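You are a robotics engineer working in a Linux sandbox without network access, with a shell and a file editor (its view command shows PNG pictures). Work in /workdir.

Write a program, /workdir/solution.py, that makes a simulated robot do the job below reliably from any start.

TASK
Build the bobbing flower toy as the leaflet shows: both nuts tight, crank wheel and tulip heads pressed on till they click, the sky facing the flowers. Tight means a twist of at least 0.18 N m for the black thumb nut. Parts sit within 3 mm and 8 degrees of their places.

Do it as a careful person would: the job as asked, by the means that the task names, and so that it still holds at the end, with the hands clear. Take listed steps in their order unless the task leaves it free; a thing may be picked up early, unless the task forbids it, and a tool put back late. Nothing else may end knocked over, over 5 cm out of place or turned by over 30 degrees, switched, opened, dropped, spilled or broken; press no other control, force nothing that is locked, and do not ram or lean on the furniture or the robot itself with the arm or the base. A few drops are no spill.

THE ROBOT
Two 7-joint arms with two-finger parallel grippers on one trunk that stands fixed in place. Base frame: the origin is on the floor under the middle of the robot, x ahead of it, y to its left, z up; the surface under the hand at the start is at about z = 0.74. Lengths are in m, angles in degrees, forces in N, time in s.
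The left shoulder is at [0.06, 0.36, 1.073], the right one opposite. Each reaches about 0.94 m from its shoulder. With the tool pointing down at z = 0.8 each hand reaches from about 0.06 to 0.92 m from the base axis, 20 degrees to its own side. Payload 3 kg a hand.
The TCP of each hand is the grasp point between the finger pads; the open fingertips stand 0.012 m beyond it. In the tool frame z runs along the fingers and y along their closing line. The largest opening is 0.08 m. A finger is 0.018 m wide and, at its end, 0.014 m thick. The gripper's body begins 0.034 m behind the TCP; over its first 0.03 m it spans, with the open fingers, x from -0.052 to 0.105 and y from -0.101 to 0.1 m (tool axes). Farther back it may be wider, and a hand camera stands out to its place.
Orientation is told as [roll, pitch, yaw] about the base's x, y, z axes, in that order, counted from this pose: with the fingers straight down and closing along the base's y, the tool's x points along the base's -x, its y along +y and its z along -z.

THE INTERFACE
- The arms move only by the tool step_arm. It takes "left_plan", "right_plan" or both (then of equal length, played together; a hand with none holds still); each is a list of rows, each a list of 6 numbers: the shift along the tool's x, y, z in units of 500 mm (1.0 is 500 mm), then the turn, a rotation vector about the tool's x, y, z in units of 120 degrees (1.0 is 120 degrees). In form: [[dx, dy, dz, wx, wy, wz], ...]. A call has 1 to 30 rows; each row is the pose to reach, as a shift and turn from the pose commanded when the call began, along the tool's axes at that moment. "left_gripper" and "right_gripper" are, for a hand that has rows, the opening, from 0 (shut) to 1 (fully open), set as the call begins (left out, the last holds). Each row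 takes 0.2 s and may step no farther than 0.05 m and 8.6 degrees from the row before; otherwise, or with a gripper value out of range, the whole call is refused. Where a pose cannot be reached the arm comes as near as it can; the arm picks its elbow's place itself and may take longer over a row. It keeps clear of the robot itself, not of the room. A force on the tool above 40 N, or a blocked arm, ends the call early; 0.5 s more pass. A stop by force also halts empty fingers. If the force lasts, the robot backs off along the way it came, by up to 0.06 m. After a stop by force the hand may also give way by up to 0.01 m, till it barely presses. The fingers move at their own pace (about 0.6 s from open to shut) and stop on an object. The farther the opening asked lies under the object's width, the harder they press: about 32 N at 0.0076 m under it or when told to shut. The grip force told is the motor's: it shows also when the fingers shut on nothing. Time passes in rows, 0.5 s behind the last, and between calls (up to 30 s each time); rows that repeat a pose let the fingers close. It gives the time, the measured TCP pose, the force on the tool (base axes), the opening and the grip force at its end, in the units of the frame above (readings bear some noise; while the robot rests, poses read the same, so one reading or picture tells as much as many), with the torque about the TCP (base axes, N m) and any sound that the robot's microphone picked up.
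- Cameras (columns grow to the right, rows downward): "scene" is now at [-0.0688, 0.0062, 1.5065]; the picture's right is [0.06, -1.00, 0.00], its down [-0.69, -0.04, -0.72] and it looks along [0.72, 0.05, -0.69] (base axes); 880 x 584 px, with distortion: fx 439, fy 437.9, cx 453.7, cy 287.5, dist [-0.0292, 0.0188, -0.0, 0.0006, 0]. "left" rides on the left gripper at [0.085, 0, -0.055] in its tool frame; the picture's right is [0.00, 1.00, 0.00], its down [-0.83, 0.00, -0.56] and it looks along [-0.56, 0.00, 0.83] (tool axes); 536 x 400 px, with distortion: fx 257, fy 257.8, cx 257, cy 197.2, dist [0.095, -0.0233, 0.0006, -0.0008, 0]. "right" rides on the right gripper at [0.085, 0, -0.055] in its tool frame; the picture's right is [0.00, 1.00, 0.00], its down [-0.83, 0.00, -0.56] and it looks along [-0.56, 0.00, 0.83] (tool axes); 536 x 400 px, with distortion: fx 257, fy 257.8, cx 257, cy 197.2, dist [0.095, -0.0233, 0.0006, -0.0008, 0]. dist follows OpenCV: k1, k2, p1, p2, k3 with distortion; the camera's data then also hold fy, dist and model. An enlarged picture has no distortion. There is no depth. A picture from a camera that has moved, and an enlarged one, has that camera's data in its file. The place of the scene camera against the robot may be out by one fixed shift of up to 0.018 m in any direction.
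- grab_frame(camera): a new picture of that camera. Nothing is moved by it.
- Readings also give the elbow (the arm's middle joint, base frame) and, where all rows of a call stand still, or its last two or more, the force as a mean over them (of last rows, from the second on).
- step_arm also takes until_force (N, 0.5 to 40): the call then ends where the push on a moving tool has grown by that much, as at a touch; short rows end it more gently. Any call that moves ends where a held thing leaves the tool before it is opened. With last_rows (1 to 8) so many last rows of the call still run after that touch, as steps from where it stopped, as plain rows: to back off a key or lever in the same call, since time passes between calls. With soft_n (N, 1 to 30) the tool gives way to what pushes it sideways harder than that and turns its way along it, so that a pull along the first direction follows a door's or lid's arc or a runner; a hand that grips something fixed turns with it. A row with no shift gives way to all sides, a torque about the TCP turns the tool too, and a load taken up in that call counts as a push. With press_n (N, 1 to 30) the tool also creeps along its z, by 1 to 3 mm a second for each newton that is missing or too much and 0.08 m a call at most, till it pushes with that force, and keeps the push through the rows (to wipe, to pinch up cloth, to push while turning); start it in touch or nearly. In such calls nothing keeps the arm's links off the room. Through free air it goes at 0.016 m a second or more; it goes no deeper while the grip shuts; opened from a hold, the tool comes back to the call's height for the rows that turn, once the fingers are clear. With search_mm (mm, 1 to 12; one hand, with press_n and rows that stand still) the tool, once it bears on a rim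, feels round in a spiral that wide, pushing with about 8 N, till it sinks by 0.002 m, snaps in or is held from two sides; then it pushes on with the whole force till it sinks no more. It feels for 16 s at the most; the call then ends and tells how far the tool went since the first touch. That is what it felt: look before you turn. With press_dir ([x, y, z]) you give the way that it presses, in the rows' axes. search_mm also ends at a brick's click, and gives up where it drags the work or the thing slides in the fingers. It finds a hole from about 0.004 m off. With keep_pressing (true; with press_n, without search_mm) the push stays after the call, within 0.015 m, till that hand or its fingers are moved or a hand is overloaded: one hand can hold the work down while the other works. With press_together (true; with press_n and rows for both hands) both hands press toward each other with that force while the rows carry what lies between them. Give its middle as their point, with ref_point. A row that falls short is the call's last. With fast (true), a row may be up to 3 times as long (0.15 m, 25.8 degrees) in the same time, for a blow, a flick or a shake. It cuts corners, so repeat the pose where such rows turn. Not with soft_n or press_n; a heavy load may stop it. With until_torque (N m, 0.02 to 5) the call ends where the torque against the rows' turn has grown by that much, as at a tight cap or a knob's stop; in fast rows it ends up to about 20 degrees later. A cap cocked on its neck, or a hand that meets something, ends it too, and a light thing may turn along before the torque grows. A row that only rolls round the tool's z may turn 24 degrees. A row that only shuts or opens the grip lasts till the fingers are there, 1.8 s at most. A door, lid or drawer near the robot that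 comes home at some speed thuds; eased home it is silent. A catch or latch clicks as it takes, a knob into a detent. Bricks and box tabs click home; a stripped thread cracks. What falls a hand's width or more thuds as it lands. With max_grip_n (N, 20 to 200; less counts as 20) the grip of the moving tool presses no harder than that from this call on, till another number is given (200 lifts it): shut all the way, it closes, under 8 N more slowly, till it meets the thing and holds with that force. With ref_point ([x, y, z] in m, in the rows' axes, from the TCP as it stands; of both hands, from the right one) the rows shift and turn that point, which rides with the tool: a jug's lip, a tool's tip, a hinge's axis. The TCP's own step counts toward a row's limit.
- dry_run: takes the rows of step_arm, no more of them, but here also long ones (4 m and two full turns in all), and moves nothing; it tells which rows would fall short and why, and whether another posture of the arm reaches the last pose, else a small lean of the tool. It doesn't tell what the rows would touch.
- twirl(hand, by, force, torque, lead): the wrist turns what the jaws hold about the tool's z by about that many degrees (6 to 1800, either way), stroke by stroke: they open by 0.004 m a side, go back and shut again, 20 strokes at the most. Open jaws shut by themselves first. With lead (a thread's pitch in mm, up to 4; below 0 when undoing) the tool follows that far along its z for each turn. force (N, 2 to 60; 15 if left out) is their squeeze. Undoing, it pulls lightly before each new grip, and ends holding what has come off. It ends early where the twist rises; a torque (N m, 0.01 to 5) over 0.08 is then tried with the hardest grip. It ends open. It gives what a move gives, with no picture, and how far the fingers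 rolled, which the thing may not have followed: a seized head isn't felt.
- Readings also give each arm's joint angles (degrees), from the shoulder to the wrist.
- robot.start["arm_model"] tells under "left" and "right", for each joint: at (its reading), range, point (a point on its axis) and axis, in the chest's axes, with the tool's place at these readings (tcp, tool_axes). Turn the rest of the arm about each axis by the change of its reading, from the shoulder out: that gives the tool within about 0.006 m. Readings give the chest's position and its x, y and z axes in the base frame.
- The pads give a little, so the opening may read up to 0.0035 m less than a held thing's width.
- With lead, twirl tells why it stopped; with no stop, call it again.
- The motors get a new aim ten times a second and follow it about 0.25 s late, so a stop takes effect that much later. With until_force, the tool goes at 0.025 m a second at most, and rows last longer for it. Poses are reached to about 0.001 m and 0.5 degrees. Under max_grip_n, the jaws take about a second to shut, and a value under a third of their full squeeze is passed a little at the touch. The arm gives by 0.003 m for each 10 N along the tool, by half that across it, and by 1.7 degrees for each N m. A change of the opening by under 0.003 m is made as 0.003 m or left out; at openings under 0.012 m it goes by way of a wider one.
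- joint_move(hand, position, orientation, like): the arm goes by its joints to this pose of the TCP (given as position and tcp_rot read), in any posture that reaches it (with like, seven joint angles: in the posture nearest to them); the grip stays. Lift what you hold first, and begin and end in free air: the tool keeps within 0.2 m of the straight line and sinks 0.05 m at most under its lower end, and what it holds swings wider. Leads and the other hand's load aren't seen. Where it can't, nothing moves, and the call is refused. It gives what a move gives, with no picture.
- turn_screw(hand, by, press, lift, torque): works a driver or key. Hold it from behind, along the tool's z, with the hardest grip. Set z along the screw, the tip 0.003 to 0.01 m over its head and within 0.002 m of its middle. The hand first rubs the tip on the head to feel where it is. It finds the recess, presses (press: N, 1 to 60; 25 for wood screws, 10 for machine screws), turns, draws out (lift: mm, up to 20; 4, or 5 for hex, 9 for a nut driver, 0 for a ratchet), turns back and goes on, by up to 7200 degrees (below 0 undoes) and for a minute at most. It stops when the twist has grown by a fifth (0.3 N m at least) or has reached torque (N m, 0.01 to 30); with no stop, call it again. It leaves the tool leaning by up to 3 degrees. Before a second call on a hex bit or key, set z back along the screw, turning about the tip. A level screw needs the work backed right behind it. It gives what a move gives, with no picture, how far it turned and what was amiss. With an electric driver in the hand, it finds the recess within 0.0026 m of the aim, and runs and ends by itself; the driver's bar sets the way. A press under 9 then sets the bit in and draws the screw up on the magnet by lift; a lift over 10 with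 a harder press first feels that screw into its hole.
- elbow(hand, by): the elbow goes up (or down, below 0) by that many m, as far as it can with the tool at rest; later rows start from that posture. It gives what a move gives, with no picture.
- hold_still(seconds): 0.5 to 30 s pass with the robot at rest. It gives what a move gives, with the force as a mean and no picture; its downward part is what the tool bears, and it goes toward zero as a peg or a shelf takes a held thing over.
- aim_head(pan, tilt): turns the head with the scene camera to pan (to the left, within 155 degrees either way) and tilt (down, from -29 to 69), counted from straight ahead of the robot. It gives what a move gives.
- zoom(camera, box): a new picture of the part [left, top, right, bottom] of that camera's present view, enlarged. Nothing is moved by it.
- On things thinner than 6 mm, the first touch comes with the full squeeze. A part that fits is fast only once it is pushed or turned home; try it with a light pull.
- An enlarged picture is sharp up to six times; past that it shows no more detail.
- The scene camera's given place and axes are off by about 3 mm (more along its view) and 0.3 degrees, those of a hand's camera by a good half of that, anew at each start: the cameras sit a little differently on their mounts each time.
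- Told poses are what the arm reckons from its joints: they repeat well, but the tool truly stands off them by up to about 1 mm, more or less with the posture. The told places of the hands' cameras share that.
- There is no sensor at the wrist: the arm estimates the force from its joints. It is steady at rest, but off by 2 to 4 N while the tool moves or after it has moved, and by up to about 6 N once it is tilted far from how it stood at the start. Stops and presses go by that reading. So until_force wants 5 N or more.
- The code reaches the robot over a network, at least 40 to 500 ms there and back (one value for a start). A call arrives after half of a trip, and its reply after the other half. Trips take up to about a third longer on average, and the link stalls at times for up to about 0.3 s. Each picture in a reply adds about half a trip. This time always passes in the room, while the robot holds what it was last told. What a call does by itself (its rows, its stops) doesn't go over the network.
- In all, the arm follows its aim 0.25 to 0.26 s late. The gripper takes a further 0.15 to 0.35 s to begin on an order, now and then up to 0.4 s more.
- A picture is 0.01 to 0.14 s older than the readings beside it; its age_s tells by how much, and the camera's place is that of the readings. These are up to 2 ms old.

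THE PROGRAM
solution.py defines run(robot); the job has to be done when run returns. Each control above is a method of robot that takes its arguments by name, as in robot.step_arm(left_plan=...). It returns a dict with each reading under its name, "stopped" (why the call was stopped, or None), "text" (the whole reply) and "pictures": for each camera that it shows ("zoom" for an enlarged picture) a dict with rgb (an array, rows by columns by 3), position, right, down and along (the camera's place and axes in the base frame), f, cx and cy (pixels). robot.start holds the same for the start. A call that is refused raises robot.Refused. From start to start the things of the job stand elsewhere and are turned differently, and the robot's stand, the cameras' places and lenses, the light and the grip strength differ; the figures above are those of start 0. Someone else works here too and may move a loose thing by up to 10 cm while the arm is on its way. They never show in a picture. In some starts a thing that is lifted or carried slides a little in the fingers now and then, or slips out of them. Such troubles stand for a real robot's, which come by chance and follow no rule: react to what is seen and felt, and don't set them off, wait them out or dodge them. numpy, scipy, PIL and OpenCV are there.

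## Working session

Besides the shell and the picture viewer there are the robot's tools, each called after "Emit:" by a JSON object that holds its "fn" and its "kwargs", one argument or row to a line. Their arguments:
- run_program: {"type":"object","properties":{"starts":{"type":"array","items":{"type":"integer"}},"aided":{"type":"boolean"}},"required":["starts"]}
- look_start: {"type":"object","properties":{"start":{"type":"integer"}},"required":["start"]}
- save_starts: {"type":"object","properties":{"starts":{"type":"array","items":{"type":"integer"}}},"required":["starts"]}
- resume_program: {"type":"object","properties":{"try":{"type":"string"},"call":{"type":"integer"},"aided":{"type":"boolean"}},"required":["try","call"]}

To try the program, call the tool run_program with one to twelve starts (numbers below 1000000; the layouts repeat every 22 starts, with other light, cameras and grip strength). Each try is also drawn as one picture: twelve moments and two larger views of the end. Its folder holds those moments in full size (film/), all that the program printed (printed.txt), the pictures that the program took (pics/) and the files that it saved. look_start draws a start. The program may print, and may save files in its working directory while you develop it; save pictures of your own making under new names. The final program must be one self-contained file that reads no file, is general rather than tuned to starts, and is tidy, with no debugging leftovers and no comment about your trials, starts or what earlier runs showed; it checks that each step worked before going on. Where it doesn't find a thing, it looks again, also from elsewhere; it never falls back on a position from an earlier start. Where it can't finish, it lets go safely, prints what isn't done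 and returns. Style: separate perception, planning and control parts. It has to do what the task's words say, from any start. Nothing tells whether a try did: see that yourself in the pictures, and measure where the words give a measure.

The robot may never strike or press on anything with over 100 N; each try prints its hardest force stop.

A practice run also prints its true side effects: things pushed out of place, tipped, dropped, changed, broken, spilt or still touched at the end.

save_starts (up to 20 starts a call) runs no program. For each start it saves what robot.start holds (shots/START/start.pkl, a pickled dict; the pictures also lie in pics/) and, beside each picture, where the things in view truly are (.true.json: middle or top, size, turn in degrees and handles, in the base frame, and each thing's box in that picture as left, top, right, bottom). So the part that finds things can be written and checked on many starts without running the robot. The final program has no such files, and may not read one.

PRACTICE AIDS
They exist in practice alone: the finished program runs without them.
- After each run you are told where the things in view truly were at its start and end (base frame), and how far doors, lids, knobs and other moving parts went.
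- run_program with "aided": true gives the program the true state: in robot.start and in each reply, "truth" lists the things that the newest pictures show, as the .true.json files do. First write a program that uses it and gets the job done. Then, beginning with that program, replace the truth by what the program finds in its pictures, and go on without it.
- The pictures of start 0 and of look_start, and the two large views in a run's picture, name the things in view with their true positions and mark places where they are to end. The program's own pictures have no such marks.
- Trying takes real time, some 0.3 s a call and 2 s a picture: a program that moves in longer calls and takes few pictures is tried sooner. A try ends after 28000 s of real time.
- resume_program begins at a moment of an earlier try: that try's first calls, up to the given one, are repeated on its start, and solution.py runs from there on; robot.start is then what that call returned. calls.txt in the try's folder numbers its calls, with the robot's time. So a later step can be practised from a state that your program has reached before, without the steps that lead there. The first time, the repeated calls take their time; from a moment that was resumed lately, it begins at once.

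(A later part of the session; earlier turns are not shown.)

```bash
cd /workdir && cat src/30_vision.py
```

```text
# ======================================================================================================
# Perception
# ======================================================================================================

class Palette:
    """Tells for each colour how likely it is to be each of the paints, after balancing on the table's colour."""

    BALANCED_CLOTH = np.array([82.0, 100.0, 116.0])
    # paint: (log red over green, log blue over green, log brightness over the table's), and their spreads
    SAMPLES = [
        (CLOTH, (-0.17, 0.125, -0.2), (0.05, 0.05, 0.55)),
        (WOOD, (0.22, -0.32, -0.35), (0.08, 0.075, 0.42)),
        (DARK, (-0.03, 0.03, -1.15), (0.08, 0.08, 0.36)),
        (DARK, (0.24, -0.33, -1.75), (0.13, 0.15, 0.4)),
        (GREEN, (-0.64, -0.6, -0.6), (0.11, 0.11, 0.45)),
        (LIME, (-0.51, -0.83, -0.45), (0.07, 0.15, 0.45)),
        (LIME, (-0.37, -0.72, -0.35), (0.06, 0.1, 0.45)),
        (BLUE, (-0.36, 0.57, -0.75), (0.2, 0.13, 0.5)),
        (ORANGE, (0.63, -0.89, -0.35), (0.1, 0.24, 0.45)),
        (RED, (0.95, -0.04, -0.6), (0.2, 0.1, 0.55)),
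        (YELLOW, (0.13, -1.25, -0.1), (0.07, 0.33, 0.4)),
        (PURPLE, (0.4, 0.75, -0.5), (0.12, 0.13, 0.45)),
        (WHITE, (-0.01, -0.01, 0.05), (0.055, 0.055, 0.42)),
        (AZURE, (-0.36, 0.22, 0.1), (0.06, 0.05, 0.4)),
    ]

    def __init__(self, samples):
        """The samples are colours from around the table top, which is the commonest tint among them."""
        tints = self.features(samples)[:, :2]
        alike = np.linalg.norm(tints[:, None] - tints[None], axis=2) < 0.05
        cloth = self.cloth = np.median(samples[alike[alike.sum(axis=1).argmax()]], axis=0)
        levels = np.arange(64) * 4 + 1.5
        colours = np.stack(np.meshgrid(levels, levels, levels, indexing="ij"), axis=-1).reshape(-1, 3)
        features = self.features(colours * (self.BALANCED_CLOTH / cloth))
        odds = np.zeros((PLAIN + 1, len(colours)), np.float32)
        for paint, mean, spread in self.SAMPLES:
            far = (((features - mean) / spread) ** 2).sum(axis=1)
            odds[paint] += (1 + far / 10) ** -6.5 / np.prod(spread)
        self.table = odds / (odds.sum(axis=0) + 0.02)

    @staticmethod
    def features(rgb):
        r, g, b = np.log(rgb.T + 6.0)
        return np.column_stack([r - g, b - g, np.log(rgb.mean(axis=1) + 6.0) - np.log(106.0)])

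    def chance(self, paint, rgb):
        level = np.clip(rgb, 0, 255).astype(np.int32) >> 2
        return self.table[paint, (level[..., 0] << 12) + (level[..., 1] << 6) + level[..., 2]]


class Camera:
    """A pinhole camera; its axes are the picture's right, its down and the way it looks."""

    def __init__(self, origin, axes, focal, middle, size):
        self.origin, self.axes, self.focal = np.array(origin, float), np.array(axes, float), float(focal)
        self.middle, self.size = np.array(middle, float), np.array(size)

    def project(self, points):
        local = (points - self.origin) @ self.axes.T
        depth = np.maximum(local[..., 2], 1e-3)
        return local[..., :2] * (self.focal / depth[..., None]) + self.middle, depth

    def shows(self, pixels, margin=3):
        return np.all((pixels > margin) & (pixels < self.size - 1 - margin), axis=-1)

    def rays(self, pixels):
        """Directions through the pixels, scaled to unit depth."""
        flat = (np.asarray(pixels, float) - self.middle) / self.focal
        return flat @ self.axes[:2] + self.axes[2]

    def box_around(self, points):
        """The part of the picture to enlarge so that it shows these points."""
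        pixels = np.clip(self.project(np.asarray(points))[0], 0, self.size)
        low, high = pixels.min(axis=0), pixels.max(axis=0)
        half = self.size / 2 * np.clip(((high - low + 8) / self.size).max(), 1 / 6, 0.99)
        middle = np.clip((low + high) / 2, half, self.size - half)
        return [int(round(edge)) for edge in (*(middle - half), *(middle + half))]


class View(Camera):
    """An enlarged picture, with how far its camera may be off (slack) and the hands as they stood in it."""

    def __init__(self, picture, name, camera, slack, hands, palette):
        self.rgb = cv2.GaussianBlur(np.asarray(picture["rgb"], np.float32), (0, 0), 0.7)
        super().__init__(camera.origin, camera.axes, picture["f"], (picture["cx"], picture["cy"]), self.rgb.shape[1::-1])
        self.name, self.slack, self.hands, self.palette = name, slack, hands, palette
        self._chances = {}

    def colours(self, pixels):
        return cv2.remap(self.rgb, pixels.astype(np.float32), None, cv2.INTER_LINEAR, borderMode=cv2.BORDER_REPLICATE)

    def chances(self, paint):
        if paint not in self._chances:
            self._chances[paint] = self.palette.chance(paint, self.rgb)
        return self._chances[paint]


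def cast(view, placed, pixels):
    """Depth, paint and owner of what each pixel would show of the placed shapes; -1 where it shows none."""
    depth, paint, owner = np.full(len(pixels), np.inf), np.full(len(pixels), -1), np.full(len(pixels), -1)
    rays = view.rays(pixels)
    for index, (shape, T) in enumerate(placed):
        eye, local = apply(inverse(T), view.origin), rays @ T[:3, :3]
        toward = shape.middle - eye
        along = unit(local) @ toward
        near = np.flatnonzero((toward @ toward - along ** 2 < shape.radius ** 2) & (along > -shape.radius))
        faces = np.flatnonzero(((shape.centre - eye) * shape.normal).sum(axis=1) < -1e-9)
        if not len(near) or not len(faces):
            continue
        spokes = shape.quads[faces] - eye
        planes = np.cross(spokes, np.roll(spokes, -1, axis=1))
        inside = np.ones((len(near), len(faces)), bool)
        for k in range(4):
            inside &= local[near] @ planes[:, k].T <= 1e-15
        ray, face = np.nonzero(inside)
        ray, face = near[ray], faces[face]
        slope = np.minimum((local[ray] * shape.normal[face]).sum(axis=1), -1e-9)
        far = ((shape.centre[face] - eye) * shape.normal[face]).sum(axis=1) / slope
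        far = far + shape.inlay[face] * 0.0015 / slope
        order = np.argsort(-far)
        order = order[far[order] < depth[ray[order]]]
        depth[ray[order]], paint[ray[order]], owner[ray[order]] = far[order], shape.paint[face[order]], index
    return depth, paint, owner


class Outline:
    """Points on the visible paint borders of a shape, with their normals in the picture pointing away from it."""

    def __init__(self, view, shape, T, others=(), count=160):
        eye = apply(inverse(T), view.origin)
        front = np.append(((shape.centre - eye) * shape.normal).sum(axis=1) < 0, False)[shape.sides]
        paints = np.append(shape.paint, -1)[shape.sides]
        ends, depth = view.project(apply(T, shape.edges))
        border = (front[:, 0] != front[:, 1]) | (front[:, 0] & (paints[:, 0] != paints[:, 1]))
        length = np.linalg.norm(ends[:, 1] - ends[:, 0], axis=1) * (border & (depth.min(axis=1) > 0.01))
        total = np.cumsum(np.minimum(length, 3000))
        marks = np.arange(0.5, total[-1], 2.0)
        edge = np.searchsorted(total, marks)
        part = 1 - (total[edge] - marks) / np.minimum(length[edge], 3000)
        points = shape.edges[edge, 0] + (shape.edges[edge, 1] - shape.edges[edge, 0]) * part[:, None]
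        pixels, depth = view.project(apply(T, points))
        chosen = np.flatnonzero(view.shows(pixels, 5))
        chosen = chosen[::1 + len(chosen) // (2 * count)]
        edge, part, points, pixels, depth = (a[chosen] for a in (edge, part, points, pixels, depth))
        normal = unit(ends[edge, 1] - ends[edge, 0]) @ [[0, 1], [-1, 0]]
        probes = np.vstack([pixels - 0.4 * normal, pixels + 0.4 * normal])
        far, paint, owner = (a.reshape(2, -1) for a in cast(view, [(shape, T), *others], probes))
        inner = np.argmin(np.where(owner == 0, far, np.inf), axis=0)
        each = np.arange(len(edge))
        own, other = paint[inner, each], paint[1 - inner, each]
        good = (owner[inner, each] == 0) & (own != other) & (own != PLAIN) & (far.min(axis=0) > depth - 0.004)
        good &= np.where(owner[1 - inner, each] == 0, other != PLAIN, far[1 - inner, each] > depth - 0.001)
        self.edge, self.part, self.points = edge[good], part[good], points[good]
        self.pixels, self.depth = pixels[good], depth[good]
        self.normal = (normal * (1 - 2 * inner)[:, None])[good]
        self.own, self.other = own[good], np.where(other == PLAIN, -1, other)[good]

    def match(self, view, reach):
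        """How far along its normal each point's border lies in the picture, and how plain the evidence is."""
        if not len(self.points):
            return np.zeros(0), np.zeros(0)
        span = int(np.clip(reach * view.focal / np.median(self.depth), 2, 70))
        offsets = np.arange(-span - 3, span + 4)
        rgb = view.colours(self.pixels[:, None] + offsets[None, :, None] * self.normal[:, None])
        own = view.palette.chance(self.own[:, None], rgb)
        other = view.palette.chance(self.other[:, None], rgb)
        leaving = (own[:, :-6] + own[:, 1:-5] - own[:, 5:-1] - own[:, 6:]) / 2
        entering = (other[:, 5:-1] + other[:, 6:] - other[:, :-6] - other[:, 1:-5]) / 2
        evidence = np.clip(np.where(self.other[:, None] < 0, leaving, 0.6 * leaving + 0.4 * entering), 0, 1)
        root = np.sqrt(rgb + 4)
        slope = np.linalg.norm(root[:, 2:] - root[:, :-2], axis=2)
        before, here, after = slope[:, 1:-3], slope[:, 2:-2], slope[:, 3:-1]
        peak = (here >= before) & (here >= after)
        score = peak * evidence * np.sqrt(here) * np.exp(-(offsets[3:-3] / (span + 1.0)) ** 2)
        best = (np.arange(len(score)), score.argmax(axis=1))
        fine = (after[best] - before[best]) / np.maximum(2 * (2 * here[best] - before[best] - after[best]), 1e-6)
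        strength = peak[best] * np.clip(evidence[best] * 2, 0, 1) * np.clip(here[best] / 0.4, 0, 1)
        return offsets[3:-3][best[1]] + np.clip(fine, -0.5, 0.5), strength


class Guess:
    """A shape's pose as far as it is known: it may be off by these spreads (mm, degrees) in the given frame."""

    def __init__(self, shape, pose, frame, spread):
        self.shape, self.first, self.frame = shape, pose, frame
        self.spread = np.maximum(spread, 1e-3) * np.array([MM] * 3 + [np.pi / 180] * 3)
        self.change = np.zeros(6)
        self.support = self.points = 0

    @property
    def pose(self):
        return self.frame @ twist(self.change) @ inverse(self.frame) @ self.first


def fit(guesses, views, others=(), reach=0.004):
    """Moves the guesses till their outlines lie on the borders in the views; each camera may shift by its slack.

    Each guess gets its support, the share of its outline that was found. The cameras' shifts are returned."""
    cameras = sorted({view.name for view in views})
    slots = {camera: 6 * len(guesses) + 3 * k for k, camera in enumerate(cameras)}
    slack = {view.name: view.slack for view in views}
    spread = np.concatenate([guess.spread for guess in guesses] + [[slack[camera]] * 3 for camera in cameras])
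    state = np.concatenate([guess.change for guess in guesses] + [np.zeros(3 * len(cameras))])
    origins = [view.origin for view in views]

    def take(state):
        for k, guess in enumerate(guesses):
            guess.change = state[6 * k:6 * k + 6]
        for view, origin in zip(views, origins):
            view.origin = origin + state[slots[view.name]:][:3]

    def sight(reach):
        found = []
        for (k, guess), view in itertools.product(enumerate(guesses), views):
            rest = [(g.shape, g.pose) for g in guesses if g is not guess] + list(others) + view.hands
            outline = Outline(view, guess.shape, guess.pose, rest)
            offset, strength = outline.match(view, reach)
            if len(offset):
                found.append((k, view, outline, outline.pixels + offset[:, None] * outline.normal, strength))
        return found

    def misfit(k, view, outline, targets):
        """Distances (m) of the outline's points from their borders, their noise, and their derivatives."""
        guess = guesses[k]
        points = apply(guess.pose, outline.points)
        pixels, depth = view.project(points)
        across = outline.normal @ view.axes[:2]
        across -= np.outer(((pixels - view.middle) * outline.normal).sum(axis=1) / view.focal, view.axes[2])
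        levers = points - apply(guess.frame, guess.change[:3])
        rates = np.zeros((len(points), len(state)))
        rates[:, 6 * k:6 * k + 3] = across @ guess.frame[:3, :3]
        rates[:, 6 * k + 3:6 * k + 6] = np.cross(levers, across) @ guess.frame[:3, :3]
        rates[:, slots[view.name]:slots[view.name] + 3] = -across
        errors = ((pixels - targets) * outline.normal).sum(axis=1) * depth / view.focal
        return errors, np.hypot(0.5 * depth / view.focal, 0.00015), rates

    ladder = [reach]
    while ladder[-1] > 0.0012:
        ladder.append(ladder[-1] * 0.6)
    for rung in [reach] + ladder + [0.0008]:
        found = sight(rung)
        for narrowing in (0.6, 0.35, 0.2, 0.2):
            normal, pull = np.diag(spread ** -2.0), -state / spread ** 2
            for k, view, outline, targets, strength in found:
                errors, noise, rates = misfit(k, view, outline, targets)
                width = np.maximum(rung * narrowing, 1.5 * noise)
                weights = strength / (1 + (errors / width) ** 2) ** 2 / np.maximum(noise, width / 3) ** 2
                weights *= min(1.0, 50 / len(errors))
                normal += rates.T @ (rates * weights[:, None])
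                pull -= rates.T @ (errors * weights)
            state = state + np.linalg.solve(normal, pull)
            take(state)
    hits, counts = np.zeros(len(guesses)), np.zeros(len(guesses))
    for k, view, outline, targets, strength in found:
        errors, noise, _ = misfit(k, view, outline, targets)
        hits[k] += ((np.abs(errors) < 3 * noise) & (strength > 0.4)).sum()
        counts[k] += len(errors)
    for guess, hit, count in zip(guesses, hits, counts):
        guess.support, guess.points = hit / max(count, 20), int(count)
    for view, origin in zip(views, origins):
        view.origin = origin
    return {camera: state[slot:slot + 3] for camera, slot in slots.items()}


def scan(view, shape, poses, offsets, blur, known=(), keep=4):
    """The likeliest distinct placements among the poses shifted by the offsets; known things are blanked out."""
    spread = blur * view.focal / np.median(view.project(apply(poses[0], shape.middle) + offsets)[1])
    maps = np.zeros((PLAIN + 1, *view.rgb.shape[:2]), np.float32)
    for paint in np.unique(shape.paint):
        free = np.ones(view.rgb.shape[:2], np.uint8)
        for other, T in known:
            pixels, depth = view.project(apply(T, other.quads[other.paint == paint]))
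            for quad in pixels[depth.min(axis=1) > 0.01].round().astype(np.int32):
                cv2.fillConvexPoly(free, quad, 0)
        maps[paint] = cv2.GaussianBlur(view.chances(paint) * cv2.erode(free, None), (0, 0), max(0.5 * spread, 0.6))
    outlines = [(T, Outline(view, shape, T, count=70)) for T in poses]
    outlines = [(T, outline) for T, outline in outlines if len(outline.points) >= 12]
    if outlines and len(offsets) > 1000:
        chief = np.bincount(np.concatenate([outline.own for _, outline in outlines])).argmax()
        middle = np.vstack([apply(T, outline.points[outline.own == chief]) for T, outline in outlines]).mean(axis=0)
        side = 1 + int(shape.radius / blur * spread)
        pixels = view.project(middle + offsets)[0]
        column, row = np.clip(pixels, 0, view.size - 1).astype(int).T
        presence = cv2.blur(maps[chief], (side, side))[row, column] * view.shows(pixels, -side / 2)
        offsets = offsets[presence >= 0.25 * presence.max()]

    def scores(outline, T, offsets, which):
        pixels = view.project(apply(T, outline.points[which]) + offsets[:, None])[0]
        total = 0
        for side in (1, -1):
            probe = pixels - side * max(spread, 1.5) * outline.normal[which]
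            column, row = np.moveaxis(np.clip(probe + 0.5, 0, view.size - 1).astype(int), -1, 0)
            total = total + side * maps[outline.own[which], row, column] * view.shows(pixels)
        return total.mean(axis=1)

    found = []
    for T, outline in outlines:
        rough = scores(outline, T, offsets, slice(None, None, 1 + len(outline.points) // 16))
        likely = offsets[np.argsort(-rough)[:400]]
        fine = scores(outline, T, likely, slice(None))
        found += [(fine[k], shift(likely[k]) @ T) for k in np.argsort(-fine)[:40]]
    best = []
    for score, T in sorted(found, key=lambda item: -item[0]):
        corners = apply(T, shape.corners)
        if all(np.linalg.norm(corners[:, None] - apply(B, shape.corners), axis=2).min(axis=1).max()
               > max(4 * blur, 0.5 * shape.radius * (shape.radius < 0.04)) for _, B in best):
            best.append((score, T))
            if len(best) == keep:
                break
    return best
```

```bash
cd /workdir && cat src/50_planning.py
```

```text
# ======================================================================================================
# Planning
# ======================================================================================================

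DOWN = np.diag([-1.0, 1.0, -1.0, 1.0])
HANDS = ("left", "right")
SHOULDERS = {"left": np.array([0.06, 0.36, 1.073]), "right": np.array([0.06, -0.36, 1.073])}
MIDDLE_ROLL = {"left": -45.0, "right": 45.0}
WRIST_BACK, WRIST_OFFSET, LONGEST_STRETCH, WIDEST_ROLL = 0.207, 0.088, 0.708, 150.0
EYE = np.array([0.085, 0.0, -0.055])
EYE_AXES = np.array([[0.0, 1.0, 0.0], [-0.8261, 0.0, -0.5635], [-0.5635, 0.0, 0.8261]])
WIDE_OPEN = 0.08
LEAST_GAP = 0.0015


def tool_pose(position, yaw=0.0, lean=0.0):
    """The tool turned by yaw from straight down, with its fingers leaning out toward that heading."""
    return shift(position) @ turn(Z, yaw) @ turn(Y, -lean) @ DOWN


def toward_shoulder(side, tools):
    """The way from the last joint's head to the shoulder, in the tools' axes."""
    way = SHOULDERS[side] - tools[..., :3, 3] + WRIST_BACK * tools[..., :3, 2]
    return np.einsum("...i,...ij->...j", way, tools[..., :3, :3])


def posture(side, tools):
    """How far the arm is stretched (m), its last joint is rolled from mid-range and its wrist is bent (degrees)."""
    x, y, z = np.moveaxis(toward_shoulder(side, tools), -1, 0)
    return (np.hypot(np.hypot(x, y) - WRIST_OFFSET, z), wrap(np.degrees(np.arctan2(y, x)) - MIDDLE_ROLL[side]),
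            np.degrees(np.arctan2(np.hypot(x, y), -z)))


def strain(side, tools):
    """What it costs the arm to stand at these tool poses; infinite where it can't."""
    stretch, roll, bend = posture(side, tools)
    lean = np.degrees(np.arccos(np.clip(-tools[..., 2, 2], -1, 1)))
    cost = (lean / 40) ** 2 + (np.maximum(stretch - 0.67, 0) / 0.03) ** 2 + (np.maximum(abs(roll) - 100, 0) / 40) ** 2
    able = (0.3 < stretch) & (stretch < LONGEST_STRETCH) & (abs(roll) < WIDEST_ROLL) & (bend > 22) & (bend < 135)
    return np.where(able & (lean < 80), cost, np.inf)


def within_reach(side, T):
    """The pose drawn toward the shoulder as far as the arm's length asks."""
    for _ in range(3):
        excess = max(posture(side, T)[0] - LONGEST_STRETCH + 0.001, 0)
        T = shift(unit((SHOULDERS[side] - at(T)) * (1, 1, 0)) * excess) @ T
    return T


def arm_rods(side, T):
    """The wrist and the forearm as rods: (one end, other end, radius)."""
    offset = T[:3, :3] @ unit(toward_shoulder(side, T) * (1, 1, 0))
    wrist = at(T) - WRIST_BACK * T[:3, 2] + WRIST_OFFSET * offset
    axle = 0.05 * np.cross(T[:3, 2], offset)
    return [(wrist - axle, wrist + axle, 0.056), (wrist, wrist + 0.3 * unit(SHOULDERS[side] + 0.15 * Z - wrist), 0.058)]


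def finger_boxes(opening):
    one = FINGER_BOXES + (0, opening / 2, 0)
    return np.vstack([one, np.sort(one * (1, -1, 1), axis=1)])


def lowest(boxes, poses):
    """The height over the table of the boxes' lowest corner, at each pose."""
    up = poses[..., 2, :3]
    return (up @ boxes.mean(axis=1).T - abs(up) @ (boxes[:, 1] - boxes[:, 0]).T / 2).min(axis=-1) + poses[..., 2, 3] - TABLE


def arm_cloud(side, T, berth=0.02):
    """Points on a skin that lies at some distance around an arm."""
    parts = [apply(T, grid(*[steps(a - berth, b + berth, 0.016) for a, b in box.T]))
             for box in np.vstack([HAND_BOXES, finger_boxes(WIDE_OPEN)[[0, 5]]])]
    ball = unit(grid(*[(-1, -0.4, 0.4, 1)] * 3))
    parts += [a + s * (b - a) + (radius + berth) * ball for a, b, radius in arm_rods(side, T) for s in steps(0, 1, 0.1)]
    return np.vstack(parts)


class Space:
    """What an arm has to keep clear of, as points."""

    FAR = 0.03

    def __init__(self, clouds):
        points = np.vstack(clouds)
        self.points = points[np.argsort(points[:, 2])].astype(np.float32)
        self.heights = self.points[:, 2].copy()

    def above(self, z):
        return self.points[np.searchsorted(self.heights, np.float32(z - self.FAR)):]

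    def gap(self, boxes, T):
        """The distance between the points and the boxes at that pose, up to FAR."""
        to_local, boxes = inverse(T).astype(np.float32), boxes.astype(np.float32)
        local = to_local[:3, :3] @ self.above(TABLE + lowest(boxes, T)).T + to_local[:3, 3:]
        for axis in (2, 0, 1):
            low, high = boxes[:, 0, axis].min() - self.FAR, boxes[:, 1, axis].max() + self.FAR
            local = local[:, (local[axis] > low) & (local[axis] < high)]
        outside = np.maximum(np.maximum(boxes[:, 0, :, None] - local, local - boxes[:, 1, :, None]), 0)
        return float(np.sqrt((outside ** 2).sum(axis=1).min(initial=self.FAR ** 2)))

    def body_gap(self, side, T):
        """The same for hand, wrist and forearm, with the table counted in."""
        gap = min(self.gap(HAND_BOXES, T), lowest(HAND_BOXES, T))
        for a, b, radius in arm_rods(side, T):
            bottom = min(a[2], b[2]) - radius
            points = self.above(bottom) - a
            beside = points - np.outer(np.clip(points @ (b - a) / ((b - a) @ (b - a)), 0, 1), b - a)
            gap = min(gap, np.sqrt((beside ** 2).sum(axis=1).min(initial=1)) - radius, bottom - TABLE)
        return gap

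    def hand_gap(self, side, T, opening):
        return min(self.body_gap(side, T), self.gap(finger_boxes(opening), T))


def tightness(gap):
    return np.inf if gap < LEAST_GAP else (max(0.008 - gap, 0) / 0.004) ** 2


# ---- Paths

def swing_and_yaw(T):
    swing = turn_onto(-Z, T[:3, 2])
    return turn_vector(swing), heading((inverse(swing) @ T @ DOWN)[:3, 0])


def glide(side, start, goal, step, step_turn=7.5):
    """Poses along a straight line to the goal, yawing the way round that the wrist's range allows."""
    (swing0, yaw0), (swing1, yaw1) = swing_and_yaw(start), swing_and_yaw(goal)
    swept = wrap(heading(at(goal) - SHOULDERS[side]) - heading(at(start) - SHOULDERS[side]))
    about = posture(side, goal)[1] - posture(side, start)[1] + swept
    yawed = about + wrap(yaw1 - yaw0 - about)
    count = int(np.ceil(max(norm(at(goal) - at(start)) / step, (abs(yawed) + norm(swing1 - swing0)) / step_turn, 1)))
    poses = []
    for s in np.arange(1, count + 1) / count:
        swing = swing0 + s * (swing1 - swing0)
        poses.append(shift(at(start) + s * (at(goal) - at(start))) @ turn(swing, norm(swing))
                     @ turn(Z, yaw0 + s * yawed) @ DOWN)
    return poses


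def route(side, start, goal, space, opening, load=None):
    """A low, clear way to the goal in three stretches: up, across and down. None if there is none."""
    def gap(T):
        held = space.gap(load.shape.boxes, T @ load.local) if load else Space.FAR
        return min(space.hand_gap(side, T, opening), held)

    def stretch(a, b):
        return [within_reach(side, T) for T in glide(side, a, b, 0.03)]

    def narrowest(poses, needed):
        least = Space.FAR
        for T in poses:
            least = min(least, gap(T))
            if least < needed:
                break
        return least

    best, best_gap = None, 0.004
    least_up, least_down = (min(0.7 * gap(T), 0.008) for T in (start, goal))
    for back, rise in itertools.product((0, 0.06, 0.15), (0, 0.025, 0.05, 0.08, 0.12, 0.16, 0.21, 0.27)):
        top = max(start[2, 3], goal[2, 3]) + rise
        first, last = (within_reach(side, shift(-back, 0, top - T[2, 3]) @ T) for T in (start, goal))
        up, across, down = stretch(start, first), stretch(first, last), stretch(last, goal)
        if top > 1.25 or np.isinf(strain(side, np.array(across))).any():
            continue
        width = narrowest(across, best_gap)
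        if width > best_gap and narrowest(up, least_up) >= least_up and narrowest(down, least_down) >= least_down:
            best, best_gap = (up, across, down), width
            if width > 0.02:
                break
    return best


# ---- Grips

class Station:
    """A pose of a part, and the straight way and its length by which the part leaves or comes to it."""

    def __init__(self, pose, way=Z, length=0.015, cost=0.0, square=False):
        self.pose, self.way, self.length, self.cost, self.square = pose, way, length, cost, square


class Grip:
    """How one hand stands at a part at a station, how wide it opens there and how it backs away when empty."""

    def __init__(self, side, tool, width, station, space, own):
        self.side, self.tool, self.width, self.station = side, tool, width, station
        self.opening, self.back, self.cost = None, None, np.inf
        carried = [shift(station.way * station.length * part) @ tool for part in (0.33, 0.67, 1)]
        body = min(space.body_gap(side, tool), own.gap(HAND_BOXES, tool))
        if body < LEAST_GAP or np.isinf(strain(side, carried[-1])):
            return
        fingers = {}
        for spare in (0.022, 0.013, 0.007):
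            opening = min(width + spare, WIDE_OPEN)
            boxes = finger_boxes(opening)
            if lowest(boxes, tool) > 0.001:
                fingers[opening] = min(space.gap(boxes, tool), own.gap(boxes, tool) + 0.001)
        if not fingers or max(fingers.values()) < LEAST_GAP:
            return
        self.opening = max(fingers, key=fingers.get)
        gap = min(body, fingers[self.opening], *(space.hand_gap(side, T, width) for T in carried))
        for way in (-tool[:3, 2], unit(Z - tool[:3, 2]), Z):
            poses = [shift(way * length) @ tool for length in (0.012, 0.025, 0.04, 0.055)]
            if gap >= LEAST_GAP and np.isfinite(strain(side, poses[-1])):
                cost = tightness(min(gap, *(min(space.hand_gap(side, T, self.opening), own.gap(HAND_BOXES, T),
                                                own.gap(finger_boxes(self.opening), T) + 0.001) for T in poses)))
                if cost < self.cost - 0.2:
                    self.cost, self.back = cost, way * 0.055
                if cost < tightness(gap) + 0.2:
                    break


def grasps(holds):
    """Tool poses in a part's frame all round each hold's closing line, with their widths and costs."""
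    poses, widths, costs = [], [], []
    for point, line, width, cost in holds:
        first = unit(np.cross(line, Z if abs(line[2]) < 0.9 else X))
        frame = at_mm(*point)
        frame[:3, :3] = np.column_stack([first, line, np.cross(first, line)])
        around = [frame @ T @ flip for T in spins(Y, 15) for flip in spins(Z, 180)]
        poses, widths, costs = poses + around, widths + [width * MM] * len(around), costs + [cost] * len(around)
    return np.array(poses), np.array(widths), np.array(costs)


def plan_carries(kind, start, goals, stops, space, count, holding=None):
    """The cheapest chain of so many carries from the start to one of the goals, as pairs of grips; or None.

    Between two carries the part rests at one of the stops. A part that is in a hand already comes with
    holding: (side, tool pose in the part's frame, width). Clearances are checked only for the chain in the lead."""
    poses, widths, costs = grasps(kind.holds)
    if holding:
        poses, widths, costs = np.vstack([poses, [holding[1]]]), np.append(widths, holding[2]), np.append(costs, 0)
    stations = [start, *goals, *(stops if count > 1 else ())]
    table = np.empty((len(stations), len(HANDS), len(poses), len(kind.twins)), np.float32)
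    for index, station in enumerate(stations):
        tools = station.pose @ kind.twins[None] @ poses[:, None]
        able = (lowest(finger_boxes(0.02), tools) > 0.001) & (lowest(HAND_BOXES, tools) > LEAST_GAP)
        if station.square:
            able &= -tools[..., :3, 2] @ station.way > np.cos(np.radians(5))
        for hand, side in enumerate(HANDS):
            table[index, hand] = np.where(able, strain(side, tools), np.inf) + costs[:, None] / 2 + station.cost
    grips = {}
    if holding:
        table[0], table[1:, 1 - HANDS.index(holding[0]), -1] = np.inf, np.inf
        table[0, HANDS.index(holding[0]), -1, 0] = 0
        grips[0, HANDS.index(holding[0]), len(poses) - 1, 0] = None
    cheapest = table.min(axis=-1).reshape(len(stations), -1)
    ends = np.arange(1, 1 + len(goals))
    layers = [np.array([0])] + [np.arange(1 + len(goals), len(stations))] * (count - 1) + [ends]
    own = {}
    for _ in range(1500):
        chain = cheapest_chain(cheapest, layers)
        if chain is None:
            return None
        entries = [(index, *divmod(column, len(poses))) for index, column in chain]
        entries = [(*entry, int(table[entry].argmin())) for entry in entries]
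        unchecked = [entry for entry in entries if entry not in grips]
        if not unchecked:
            return [(grips[a], grips[b]) for a, b in zip(entries[::2], entries[1::2])]
        for index, hand, grasp, twin in unchecked:
            station = stations[index]
            if index not in own:
                own[index] = Space([apply(station.pose, kind.shape.cloud)])
            grip = Grip(HANDS[hand], station.pose @ kind.twins[twin] @ poses[grasp], widths[grasp], station, space, own[index])
            grips[index, hand, grasp, twin] = grip
            table[index, hand, grasp, twin] += grip.cost
            cheapest[index, hand * len(poses) + grasp] = table[index, hand, grasp].min()
    return None


def cheapest_chain(costs, layers):
    """Through one station of each layer, keeping a grasp (column) from each to the next: [(station, column), ...]."""
    total, trail = np.zeros(1), []
    for here, there in zip(layers, layers[1:]):
        taken = total[:, None] + costs[here]
        brought = taken.min(axis=0) + costs[there]
        trail.append((here[taken.argmin(axis=0)], there, brought.argmin(axis=1)))
        total = brought.min(axis=1)
    if not np.isfinite(total).any():
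        return None
    station, chain = layers[-1][total.argmin()], []
    for origins, there, columns in reversed(trail):
        column = int(columns[np.flatnonzero(there == station)[0]])
        chain = [(int(origins[column]), column), (int(station), column)] + chain
        station = origins[column]
    return chain


def resting_places(kind, space, count=2):
    """Stations on free spots of the table where a part can be put down to be taken anew."""
    spots = grid(steps(0.56, 0.76, 0.02), steps(-0.4, 0.4, 0.02))
    room = cKDTree(space.points[space.heights < TABLE + 0.2][::3, :2]).query(spots)[0] - kind.shape.radius
    costs = (np.maximum(0.05 - room, 0) / 0.025) ** 2 + np.hypot(spots[:, 0] - 0.58, spots[:, 1]) * 6
    costs[(room < 0.006) | (spots[:, 0] - kind.shape.radius < 0.51)] = np.inf
    stations = []
    for _ in range(count):
        k = costs.argmin()
        if np.isfinite(costs[k]):
            stations += [Station(shift(*spots[k], 0) @ turn(Z, yaw) @ T, cost=costs[k] / 2)
                         for T, period in kind.rests for yaw in range(0, period, 45)]
            costs[np.linalg.norm(spots - spots[k], axis=1) < 0.1] = np.inf
    return stations


# ---- Where the toy is built

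def building_site(base, space):
    """A free pose near the base's own at which each hand reaches its stud from straight above."""
    poses = np.array([shift(x, y, 0) @ turn_about(at(base), turn(Z, yaw)) @ base
                      for x, y, yaw in grid(steps(-0.1, 0.01, 0.005), steps(-0.06, 0.06, 0.01), steps(-24, 24, 3))])
    costs = np.linalg.norm(poses[:, :2, 3] - base[:2, 3], axis=1) * 5 + (poses[:, 0, 0] / 0.25) ** 2
    for side, stud in zip(HANDS, STUDS):
        stretch = posture(side, poses @ at_mm(*stud, 135) @ DOWN)[0]
        costs += (np.maximum(stretch - 0.675, 0) / 0.012) ** 2
    taken = np.unique(np.round(space.points[space.heights < TABLE + 0.1, :2] / 0.003), axis=0) * 0.003
    best, least = base, np.inf
    for k in np.argsort(costs):
        if costs[k] >= least:
            break
        outside = np.maximum(abs((taken - poses[k, :2, 3]) @ poses[k, :2, :2]) - BASE.shape.boxes[0, 1, :2], 0)
        room = np.sqrt((outside ** 2).sum(axis=1).min())
        cost = costs[k] + (max(0.015 - room, 0) / 0.006) ** 2
        if room > 0.005 and cost < least:
            best, least = poses[k], cost
    return best


# ---- Points of view

def visible_outline(eye, target, shapes, others):
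    """For each of the placed shapes, how many of its outline's points near the target can be seen from the eye."""
    along = unit(target - eye)
    right = unit(np.cross(along, Z))
    camera = Camera(eye, [right, np.cross(along, right), along], norm(target - eye) / 0.0012, (40, 40), (80, 80))
    return [len(Outline(camera, *placed, [p for p in shapes if p is not placed] + others, 400).points) for placed in shapes]


def view_worth(eye, target, first_eye, shapes, others):
    """What a second picture from that eye adds to one from the first."""
    crossing = np.sin(np.radians(angle_between(target - eye, target - first_eye))) if first_eye is not None else 1
    return crossing * np.prod(np.minimum(visible_outline(eye, target, shapes, others), 80) / 80) ** (1 / len(shapes))


def lookouts(side, target, first_eye, shapes, others, space):
    """Clear tool poses from which a hand's camera sees the target well, the best first, with their worth."""
    options = []
    for yaw, dip, distance in grid(range(-165, 180, 15), (18, 30, 45), (0.27, 0.34, 0.42)):
        T = tool_pose((0, 0, 0), yaw, 36 - dip)
        sight = apply(turn(Z, yaw) @ turn(Y, dip), X)
        T = shift(target - distance * sight - apply(T, EYE)) @ T
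        crossing = np.sin(np.radians(angle_between(sight, target - first_eye))) if first_eye is not None else 1
        options.append((crossing, (1.2 - distance) / (1 + 0.2 * float(strain(side, T))), T))
    found = []
    for crossing, ease, T in sorted(options, key=lambda option: -option[0] * option[1]):
        if len(found) == 24 or crossing * ease <= max([0] + [worth for worth, _ in found]):
            break
        if space.hand_gap(side, T, WIDE_OPEN) > 0.02:
            found.append((ease * view_worth(apply(T, EYE), target, first_eye, shapes, others), T))
    return sorted(found, key=lambda option: -option[0])
```

```bash
cd /workdir && cat src/60_control.py src/70_job.py src/80_steps.py
```

```text
# ======================================================================================================
# Control
# ======================================================================================================

class Mishap(Exception):
    """Something didn't go as planned; the step may be tried again."""


class Sensor:
    """What is known of one camera."""

    def __init__(self, picture):
        self.told = Camera(picture["position"], [picture["right"], picture["down"], picture["along"]], picture["f"],
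                           (picture["cx"], picture["cy"]), np.shape(picture["rgb"])[1::-1])
        self.error, self.palette = np.zeros(3), None


class Arm:
    """One arm with its gripper. A held thing is its load."""

    STILL_ROWS = 3

    def __init__(self, rig, side):
        self.rig, self.side, self.load, self.load_width = rig, side, None, 0.0

    @property
    def pose(self):
        T = shift(self.rig.readings[self.side + "_position"])
        T[:3, :3] = Rotation.from_euler("xyz", self.rig.readings[self.side + "_tcp_rot"], degrees=True).as_matrix()
        return T @ DOWN

    @property
    def opening(self):
        return self.rig.readings[self.side + "_opening"]

    @property
    def force(self):
        return np.array(self.rig.readings[self.side + "_contact_force"])

    @property
    def other(self):
        return self.rig.arms[HANDS[1 - HANDS.index(self.side)]]

    @property
    def fingers(self):
        return [(FINGER, self.pose @ T @ shift(0, self.opening / 2, 0)) for T in spins(Z, 180)]

    def run(self, poses, opening=None, **options):
        """Runs through the poses. False if a touch that was asked for ended that early."""
        poses = list(poses)
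        if opening is not None:
            options[self.side + "_gripper"] = float(np.clip(opening / WIDE_OPEN, 0, 1))
        while poses:
            back = inverse(self.pose)
            rows = [np.append(at(back @ T) / 0.5, turn_vector(back @ T) / 120) for T in poses[:30]]
            count = max(1, next((k for k, row in enumerate(rows) if max(norm(row[:3]), norm(row[3:])) > 1), len(rows)))
            stopped = self.rig.call("step_arm", **{self.side + "_plan": np.array(rows[:count]).tolist()}, **options)["stopped"]
            poses = poses[count:]
            options.pop(self.side + "_gripper", None)
            if self.load and ("left the tool" in (stopped or "") or self.opening < self.load_width / 2):
                name = self.load.kind.name
                self.load.forget()
                self.load = None
                raise Mishap(f"the {name} slipped out of the fingers")
            if stopped and "as much as was asked" not in stopped:
                raise Mishap(f"the {self.side} arm was stopped: {stopped}")
            if stopped:
                return False
        return True

    def line(self, goal, step=0.012, settle=True, **options):
        """Goes straight to a pose near by."""
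        poses = glide(self.side, self.pose, goal, step, 5.0)
        return self.run(poses + poses[-1:] * (self.STILL_ROWS * settle), **options)

    def set_opening(self, opening, **options):
        self.run([self.pose], opening, **options)

    def grip(self, width, **options):
        """Shuts the fingers, and tells whether they have met something of about that width."""
        self.set_opening(0, **options)
        return width * 0.8 - 0.003 < self.opening < width * 1.1 + 0.002


class Rig:
    """The robot: its arms and its cameras."""

    def __init__(self, robot):
        self.robot, self.readings = robot, robot.start
        self.arms = {side: Arm(self, side) for side in HANDS}
        self.sensors = {name: Sensor(robot.start["pictures"][name]) for name in ("scene", *HANDS)}

    def call(self, tool, **arguments):
        try:
            reply = getattr(self.robot, tool)(**arguments)
        except self.robot.Refused as refusal:
            raise Mishap(f"{tool} was refused: {refusal}") from None
        if "left_position" in reply:
            self.readings = reply
        return reply

    def camera(self, name):
        camera, error = copy.copy(self.sensors[name].told), self.sensors[name].error
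        if name in self.arms:
            T = self.arms[name].pose
            camera.origin, camera.axes = apply(T, EYE + error), EYE_AXES @ T[:3, :3].T
        else:
            camera.origin = camera.origin + error
        return camera

    def look(self, name, points, slack=0.0003):
        """An enlarged picture of these points."""
        camera = self.camera(name)
        picture = self.call("zoom", camera=name, box=camera.box_around(points))["pictures"]["zoom"]
        hands = [placed for arm in self.arms.values() for placed in [(HAND, arm.pose), *arm.fingers]]
        view = View(picture, name, camera, slack, hands, self.sensors[name].palette)
        if view.palette is None:
            pixels = view.project(grid(steps(0.53, 0.95, 0.015), steps(-0.55, 0.55, 0.015), [TABLE]))[0]
            view.palette = self.sensors[name].palette = Palette(view.colours(pixels[view.shows(pixels)][None])[0])
        return view


# ======================================================================================================
# The job
# ======================================================================================================

PARKED = {"left": tool_pose((0.40, 0.55, 1.0), -25), "right": tool_pose((0.40, -0.55, 1.0), 25)}
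HOVER = 0.005


def ball(centre, radius):
    return centre + radius * np.vstack([np.eye(3), -np.eye(3)])


def corners_of(things, margin=0.008):
    return np.vstack([ball(corner, margin) for thing in things for corner in apply(thing.pose, thing.shape.corners)])


class Handler:
    """Finds things, takes them, carries them and puts them down."""

    def __init__(self, robot):
        self.rig, self.world = Rig(robot), World()
        self.arms = self.rig.arms

    # ---- Getting about

    def space(self, arm=None, without=()):
        loads = [each.load for each in self.arms.values() if each is arm]
        return Space(self.world.clouds([*without, *loads]) + ([arm_cloud(arm.other.side, arm.other.pose)] if arm else []))

    def travel(self, arm, goal, opening=None, careful=0.0):
        """Takes a hand to a pose by a clear way; the last bit, as long as careful says, ends at any touch."""
        stretches = route(arm.side, arm.pose, goal, self.space(arm), opening or arm.opening, arm.load)
        if stretches is None:
            raise Mishap(f"there is no clear way for the {arm.side} hand")
        poses = [T for stretch in stretches for T in stretch + stretch[-1:]]
        far = [T for T in poses if norm(at(T) - at(goal)) >= careful]
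        arm.run(far + far[-1:] * 2, opening)
        if careful and not arm.line(goal, until_force=8):
            raise Mishap(f"the {arm.side} hand met something on its way")
        if norm(at(arm.pose) - at(goal)) > 0.012:
            raise Mishap(f"the {arm.side} hand fell short of its goal")

    def park(self, *arms):
        for arm in arms:
            if norm(at(arm.pose) - at(PARKED[arm.side])) > 0.02:
                self.travel(arm, PARKED[arm.side], None if arm.load else WIDE_OPEN)

    # ---- Looking

    def overview(self):
        (x, y), (dx, dy) = WORK_AREA
        return self.rig.look("scene", np.vstack([grid((x - dx, x + dx), (y - dy, y + dy), [TABLE]), (x + dx, y, TABLE + 0.25)]))

    def calibrate_hand(self, arm):
        """Finds how a hand's camera sits, from its own fingers seen against the table."""
        for x, y in ((0.52, 0.33), (0.48, 0.25), (0.56, 0.4)):
            T = tool_pose((x, y * np.sign(SHOULDERS[arm.side][1]), 1.02), lean=-12)
            arm.run(glide(arm.side, arm.pose, T, 0.04) + [T] * 4, WIDE_OPEN)
            view = self.rig.look(arm.side, apply(arm.pose, grid((-0.02, 0.02), (-0.06, 0.06), [0])))
            error = mount_error(view, arm.fingers)
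            if error is not None:
                self.rig.sensors[arm.side].error = error @ arm.pose[:3, :3]
                arm.run(glide(arm.side, arm.pose, PARKED[arm.side], 0.04))
                return
        raise Mishap(f"the {arm.side} camera doesn't show its fingers")

    def calibrate_head(self):
        """Finds how the head's camera sits, from the toy's base as a hand's camera sees it."""
        base, arm = self.world.base, self.arms["right"]
        if not find(self.world, base, [self.overview()]):
            raise Mishap("the base isn't in sight")
        head = self.rig.look("scene", corners_of([base], 0.02), 0.015)
        rough, views = base.pose, []
        for yaw in (0, 70):
            T = shift(base.middle[0], base.middle[1], 1.0) @ turn(Z, yaw) @ shift(-0.14, 0, 0) @ DOWN
            self.travel(arm, within_reach(arm.side, T))
            views.append(self.rig.look(arm.side, corners_of([base], 0.03)))
        self.park(arm)
        if not track(self.world, base, views, spread=(10, 10, 1, 0.2, 0.2, 10)):
            raise Mishap("the base isn't in sight")
        self.rig.sensors["scene"].error += at(base.pose) - at(rough)
        head.origin = head.origin + at(base.pose) - at(rough)
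        self.rig.sensors["scene"].error += fit([Guess(base.shape, base.pose, base.pose, np.zeros(6))], [head])["scene"]

    def survey(self):
        """Brings the place of everything on the table up to date, as the head sees it."""
        self.park(*self.arms.values())
        views = [self.overview()]
        roots = [thing for thing in self.world.things if thing.parent is None]
        for root in roots:
            if root.known and not track(self.world, root, views, far=0.01):
                root.forget()
        for root in roots:
            if not root.known:
                find(self.world, root, views)

    def sight(self, thing, arm):
        """Corrects a standing thing's pose with a hand's camera."""
        root = thing.root
        views = [self.rig.look(arm.side, corners_of([thing], 0.012 if thing is root else 0.025))]
        if not track(self.world, root, views, far=0.02):
            raise Mishap(f"the {root.kind.name} isn't where it was")
        if thing is not root:
            guess = refit(self.world, thing, views, (1, 1, 1, 2, 2, 2))
            if not trusted(guess):
                raise Mishap(f"the {thing.kind.name} isn't where it was")
            thing.pose = guess.pose

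    def second_eye(self, arm, target, things):
        """Brings the other hand's camera to look at the target from the side, unless the head sees it as well."""
        helper, first = arm.other, self.rig.camera(arm.side).origin
        shapes = [(thing.shape, thing.pose) for thing in things]
        others = self.world.placed(things) + [(HAND, arm.pose), *arm.fingers]
        by_head = 0.6 * view_worth(self.rig.camera("scene").origin, target, first, shapes, others)
        if helper.opening > WIDE_OPEN - 0.005:
            for worth, T in lookouts(helper.side, target, first, shapes, others, self.space(helper))[:3]:
                if worth > by_head and route(helper.side, helper.pose, T, self.space(helper), WIDE_OPEN):
                    self.travel(helper, T)
                    return helper.side
        return "scene"

    # ---- Taking and letting go

    def plan(self, thing, start, goals):
        """The first carry of the shortest chain that brings a thing to one of the goals."""
        arm, space = thing.parent, self.space(without=[thing])
        holding = (arm.side, inverse(thing.local), arm.load_width) if isinstance(arm, Arm) else None
        stops = resting_places(thing.kind, space)
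        for count in (1, 2, 3):
            chain = plan_carries(thing.kind, start, goals, stops, space, count, holding)
            if chain:
                return chain[0]
        raise Mishap(f"no hand can bring the {thing.kind.name} to its place")

    def take(self, thing, grip):
        arm, believed = self.arms[grip.side], thing.pose

        def tool():
            return thing.kind.like(thing.pose, believed) @ inverse(believed) @ grip.tool

        self.park(arm.other)
        self.travel(arm, shift(grip.back) @ grip.tool, grip.opening)
        self.sight(thing, arm)
        if norm(at(tool()) - at(grip.tool)) > 0.015:
            raise Mishap(f"the {thing.kind.name} has been moved")
        arm.line(shift(grip.back * 0.8) @ tool(), settle=False)
        arrived = arm.line(tool(), until_force=8)
        try:
            self.sight(thing, arm)
            if not arrived or norm(at(tool()) - at(arm.pose)) > 0.005:
                raise Mishap(f"the fingers didn't get round the {thing.kind.name}")
            if norm(at(tool()) - at(arm.pose)) > 0.001:
                arm.line(tool(), 0.002, until_force=8)
            if not arm.grip(grip.width):
                raise Mishap(f"the fingers didn't close on the {thing.kind.name}")
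        except Mishap:
            self.withdraw(arm, grip)
            raise
        thing.attach(arm)
        arm.load, arm.load_width = thing, arm.opening
        arm.line(shift(grip.station.way * grip.station.length) @ arm.pose, 0.006, settle=False)

    def withdraw(self, arm, grip, parent=None):
        """Opens the fingers and backs away."""
        if arm.load:
            arm.load.attach(parent)
            arm.load = None
        arm.set_opening(grip.opening)
        arm.line(shift(grip.back) @ arm.pose, 0.008)

    def tool_for(self, thing, pose):
        """The tool pose that puts a held thing at that pose or at the nearest of its twins."""
        return thing.kind.like(pose, thing.pose) @ inverse(thing.local)

    def put_down(self, thing, grip):
        arm = self.arms[grip.side]
        self.travel(arm, shift(0, 0, 0.012) @ grip.tool, careful=0.03)
        if not track_held(self.world, thing, arm.pose, [self.rig.look(arm.side, corners_of([thing], 0.012))]):
            raise Mishap(f"the {thing.kind.name} can't be made out in the fingers")
        arm.line(shift(0, 0, -0.002) @ self.tool_for(thing, grip.station.pose), 0.0015, until_force=6)
        rest = thing.kind.like(grip.station.pose, thing.pose) @ inverse(thing.kind.like(thing.pose, thing.pose)) @ thing.pose
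        self.withdraw(arm, grip)
        thing.pose = rest


class Seat:
    """A part's place: its pose on its host, the way out of it and how deep the part goes in.

    The mouth is where the two first meet, in the part's frame; choices are turns of the part that do as well."""

    def __init__(self, host, local, depth, mouth, way=Z, choices=(np.eye(4),), square=False, sinks=0.0):
        self.host, self.local, self.depth, self.mouth, self.choices = host, local, depth * MM, mouth, choices
        self.local_way, self.square, self.sinks = way, square, sinks * MM

    @property
    def pose(self):
        return self.host.pose @ self.local

    @property
    def way(self):
        return self.pose[:3, :3] @ self.local_way

    def stations(self):
        return [Station(self.pose @ T, self.way, self.depth + HOVER + 0.003, square=self.square) for T in self.choices]

    def nearest(self, thing):
        """The seated pose that comes nearest to how the thing stands."""
        poses = [thing.kind.like(self.pose @ T, thing.pose) for T in self.choices]
        return max(poses, key=lambda T: np.trace(T[:3, :3].T @ thing.pose[:3, :3]))

    def misfit(self, thing):
        """How far the thing stands out of the seat, beside it (m) and askew (degrees)."""
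        seated = self.nearest(thing)
        off = thing.middle - apply(seated, thing.shape.middle)
        out = off @ self.way
        return max(out, min(0, out + self.sinks)), norm(off - out * self.way), norm(turn_vector(inverse(seated) @ thing.pose))


class Builder(Handler):
    """Puts the toy together."""

    def measure(self, arm, thing, seat, eyes):
        """Measures a held thing and its seat together, in the pictures of two cameras."""
        world, mouth = self.world, apply(seat.pose, np.array(seat.mouth) * MM) + seat.way * seat.depth
        points = np.vstack([ball(point, 0.03) for point in mouth] + [ball(at(arm.pose), 0.015)])
        views = [self.rig.look(name, points, 0.0003 if name == arm.side else 0.002) for name in eyes]
        if not track(world, world.base, views, spread=(3, 3, 0.7, 0.2, 0.2, 1), far=0.015):
            raise Mishap("the toy isn't where it was")
        if not track_held(world, thing, arm.pose, views):
            raise Mishap(f"the {thing.kind.name} can't be made out in the fingers")
        host = seat.host
        fixed = world.group(world.base) if host is world.base else [host]
        shape = world.group_shape(host) if host is world.base else host.shape
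        guesses = [Guess(thing.shape, thing.pose, arm.pose, HELD),
                   Guess(shape, host.pose, shift(mouth.mean(axis=0)), (2, 2, 0.7, 0.2, 0.2, 0.7))]
        fit(guesses, views, world.placed([thing, *fixed]), 0.0015)
        thing.pose = guesses[0].pose
        if trusted(guesses[1]):
            host.pose = guesses[1].pose

    def line_up(self, arm, thing, seat, eyes):
        """Brings a held thing just in front of its seat. Gives the tool pose at which it will be home."""
        for _ in range(3):
            self.measure(arm, thing, seat, eyes)
            home = seat.nearest(thing) @ inverse(thing.local)
            hover = shift(seat.way * (seat.depth + HOVER)) @ home
            change = inverse(arm.pose) @ hover
            arm.line(hover, 0.004, until_force=8)
            if norm(at(change)) < 0.004 and norm(turn_vector(change)) < 2.5:
                break
        return home

    def insert(self, arm, thing, seat, eyes):
        for _ in range(3):
            home = self.line_up(arm, thing, seat, eyes)
            arm.line(shift(-seat.way * 0.0012) @ home, 0.0015, until_force=9)
            if (at(arm.pose) - at(home)) @ seat.way < 0.002:
                return
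            arm.line(shift(seat.way * (seat.depth + HOVER)) @ home, 0.005)
        raise Mishap(f"the {thing.kind.name} doesn't go in")

    def check(self, thing, seat, eyes):
        """Looks whether a thing that was let go sits in its seat."""
        world = self.world
        views = [self.rig.look(name, corners_of([thing], 0.02), 0.002) for name in eyes]
        track(world, world.base, views, [thing], (3, 3, 0.7, 0.2, 0.2, 1), 0.015)
        guess = refit(world, thing, views, (2, 2, 4, 3, 3, 3), reach=0.005)
        if not trusted(guess):
            thing.forget()
            raise Mishap(f"the {thing.kind.name} isn't in its place")
        thing.pose = guess.pose
        out, beside, askew = seat.misfit(thing)
        if out > 0.002 or beside > 0.0025 or askew > 6:
            raise Mishap(f"the {thing.kind.name} doesn't sit right")

    def bring(self, thing, seat):
        """Fetches a thing, by way of the table where one carry won't do, till it hangs in front of its seat."""
        for _ in range(5):
            goals = seat.stations()
            start = Station(thing.pose, length=0.035 if thing.parent else 0.015)
            pick, place = self.plan(thing, start, goals)
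            if pick:
                self.take(thing, pick)
            if place.station not in goals:
                self.put_down(thing, place)
                continue
            arm = self.arms[place.side]
            self.travel(arm, shift(seat.way * (seat.depth + HOVER + 0.003)) @ place.tool, careful=0.03)
            return arm, place
        raise Mishap(f"the {thing.kind.name} doesn't get to its place")

    def install(self, thing, seat):
        arm, grip = self.bring(thing, seat)
        mouth = apply(seat.pose, np.mean(seat.mouth, axis=0) * MM) + seat.way * seat.depth
        eyes = [arm.side, self.second_eye(arm, mouth, [thing, seat.host])]
        self.insert(arm, thing, seat, eyes)
        self.withdraw(arm, grip, seat.host)
        self.check(thing, seat, eyes)
        self.park(arm.other)


def leaflet_steps(world):
    """The parts in the leaflet's order, each with its seat. In the toy's frame x runs to the right and y away."""
    base, origin = world.base, [(0, 0, 0)]
    (camshaft,), (deck,), (crank,), (toadstool,), (fence,), (sky,) = map(
        world.of_kind, (CAMSHAFT, DECK, CRANK, TOADSTOOL, FENCE, SKY))
    stems, tulips = ([world.of_kind(kind)[0] for kind in kinds] for kinds in (STEMS, TULIPS))
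    for wall, x in zip(reversed(world.of_kind(WALL)), (115, -115)):
        yield wall, Seat(base, at_mm(x, 0, 6), 14, [(0, -20, 0), (0, 20, 0)])
    yield camshaft, Seat(base, at_mm(0, 0, 58.5), 40, [(-115, 0, -5), (115, 0, -5)], choices=spins(X, 15))
    yield deck, Seat(base, at_mm(0, 0, 92), 25, [(*stud, 0) for stud in STUDS])
    for nut, stud in zip(world.of_kind(NUT), STUDS):
        yield nut, Seat(base, at_mm(*stud, 104), 13, origin, square=True)
    yield crank, Seat(camshaft, at_mm(125, 0, 0), 15.5, origin, X, spins(X, 45))
    for k in (2, 0, 1):
        yield stems[k], Seat(deck, at_mm(52 * (k - 1), 0, -11), 37, origin, sinks=12)
    for k, leaf in zip((2, 0, 1), world.of_kind(LEAF)):
        yield leaf, Seat(stems[k], at_mm(0, 0, STEM_LENGTHS[k] - 44), 44, origin)
    for k in (2, 0, 1):
        yield tulips[k], Seat(stems[k], at_mm(0, 0, STEM_LENGTHS[k] - 14), 14, origin)
    yield toadstool, Seat(base, at_mm(-85, -48, 6), 14, origin)
    yield fence, Seat(base, at_mm(30, -50, 6), 14, [(-30, 0, 0), (30, 0, 0)])
    yield sky, Seat(base, at_mm(0, 52, 6), 14, [(-45, 0, 0), (45, 0, 0)])
```

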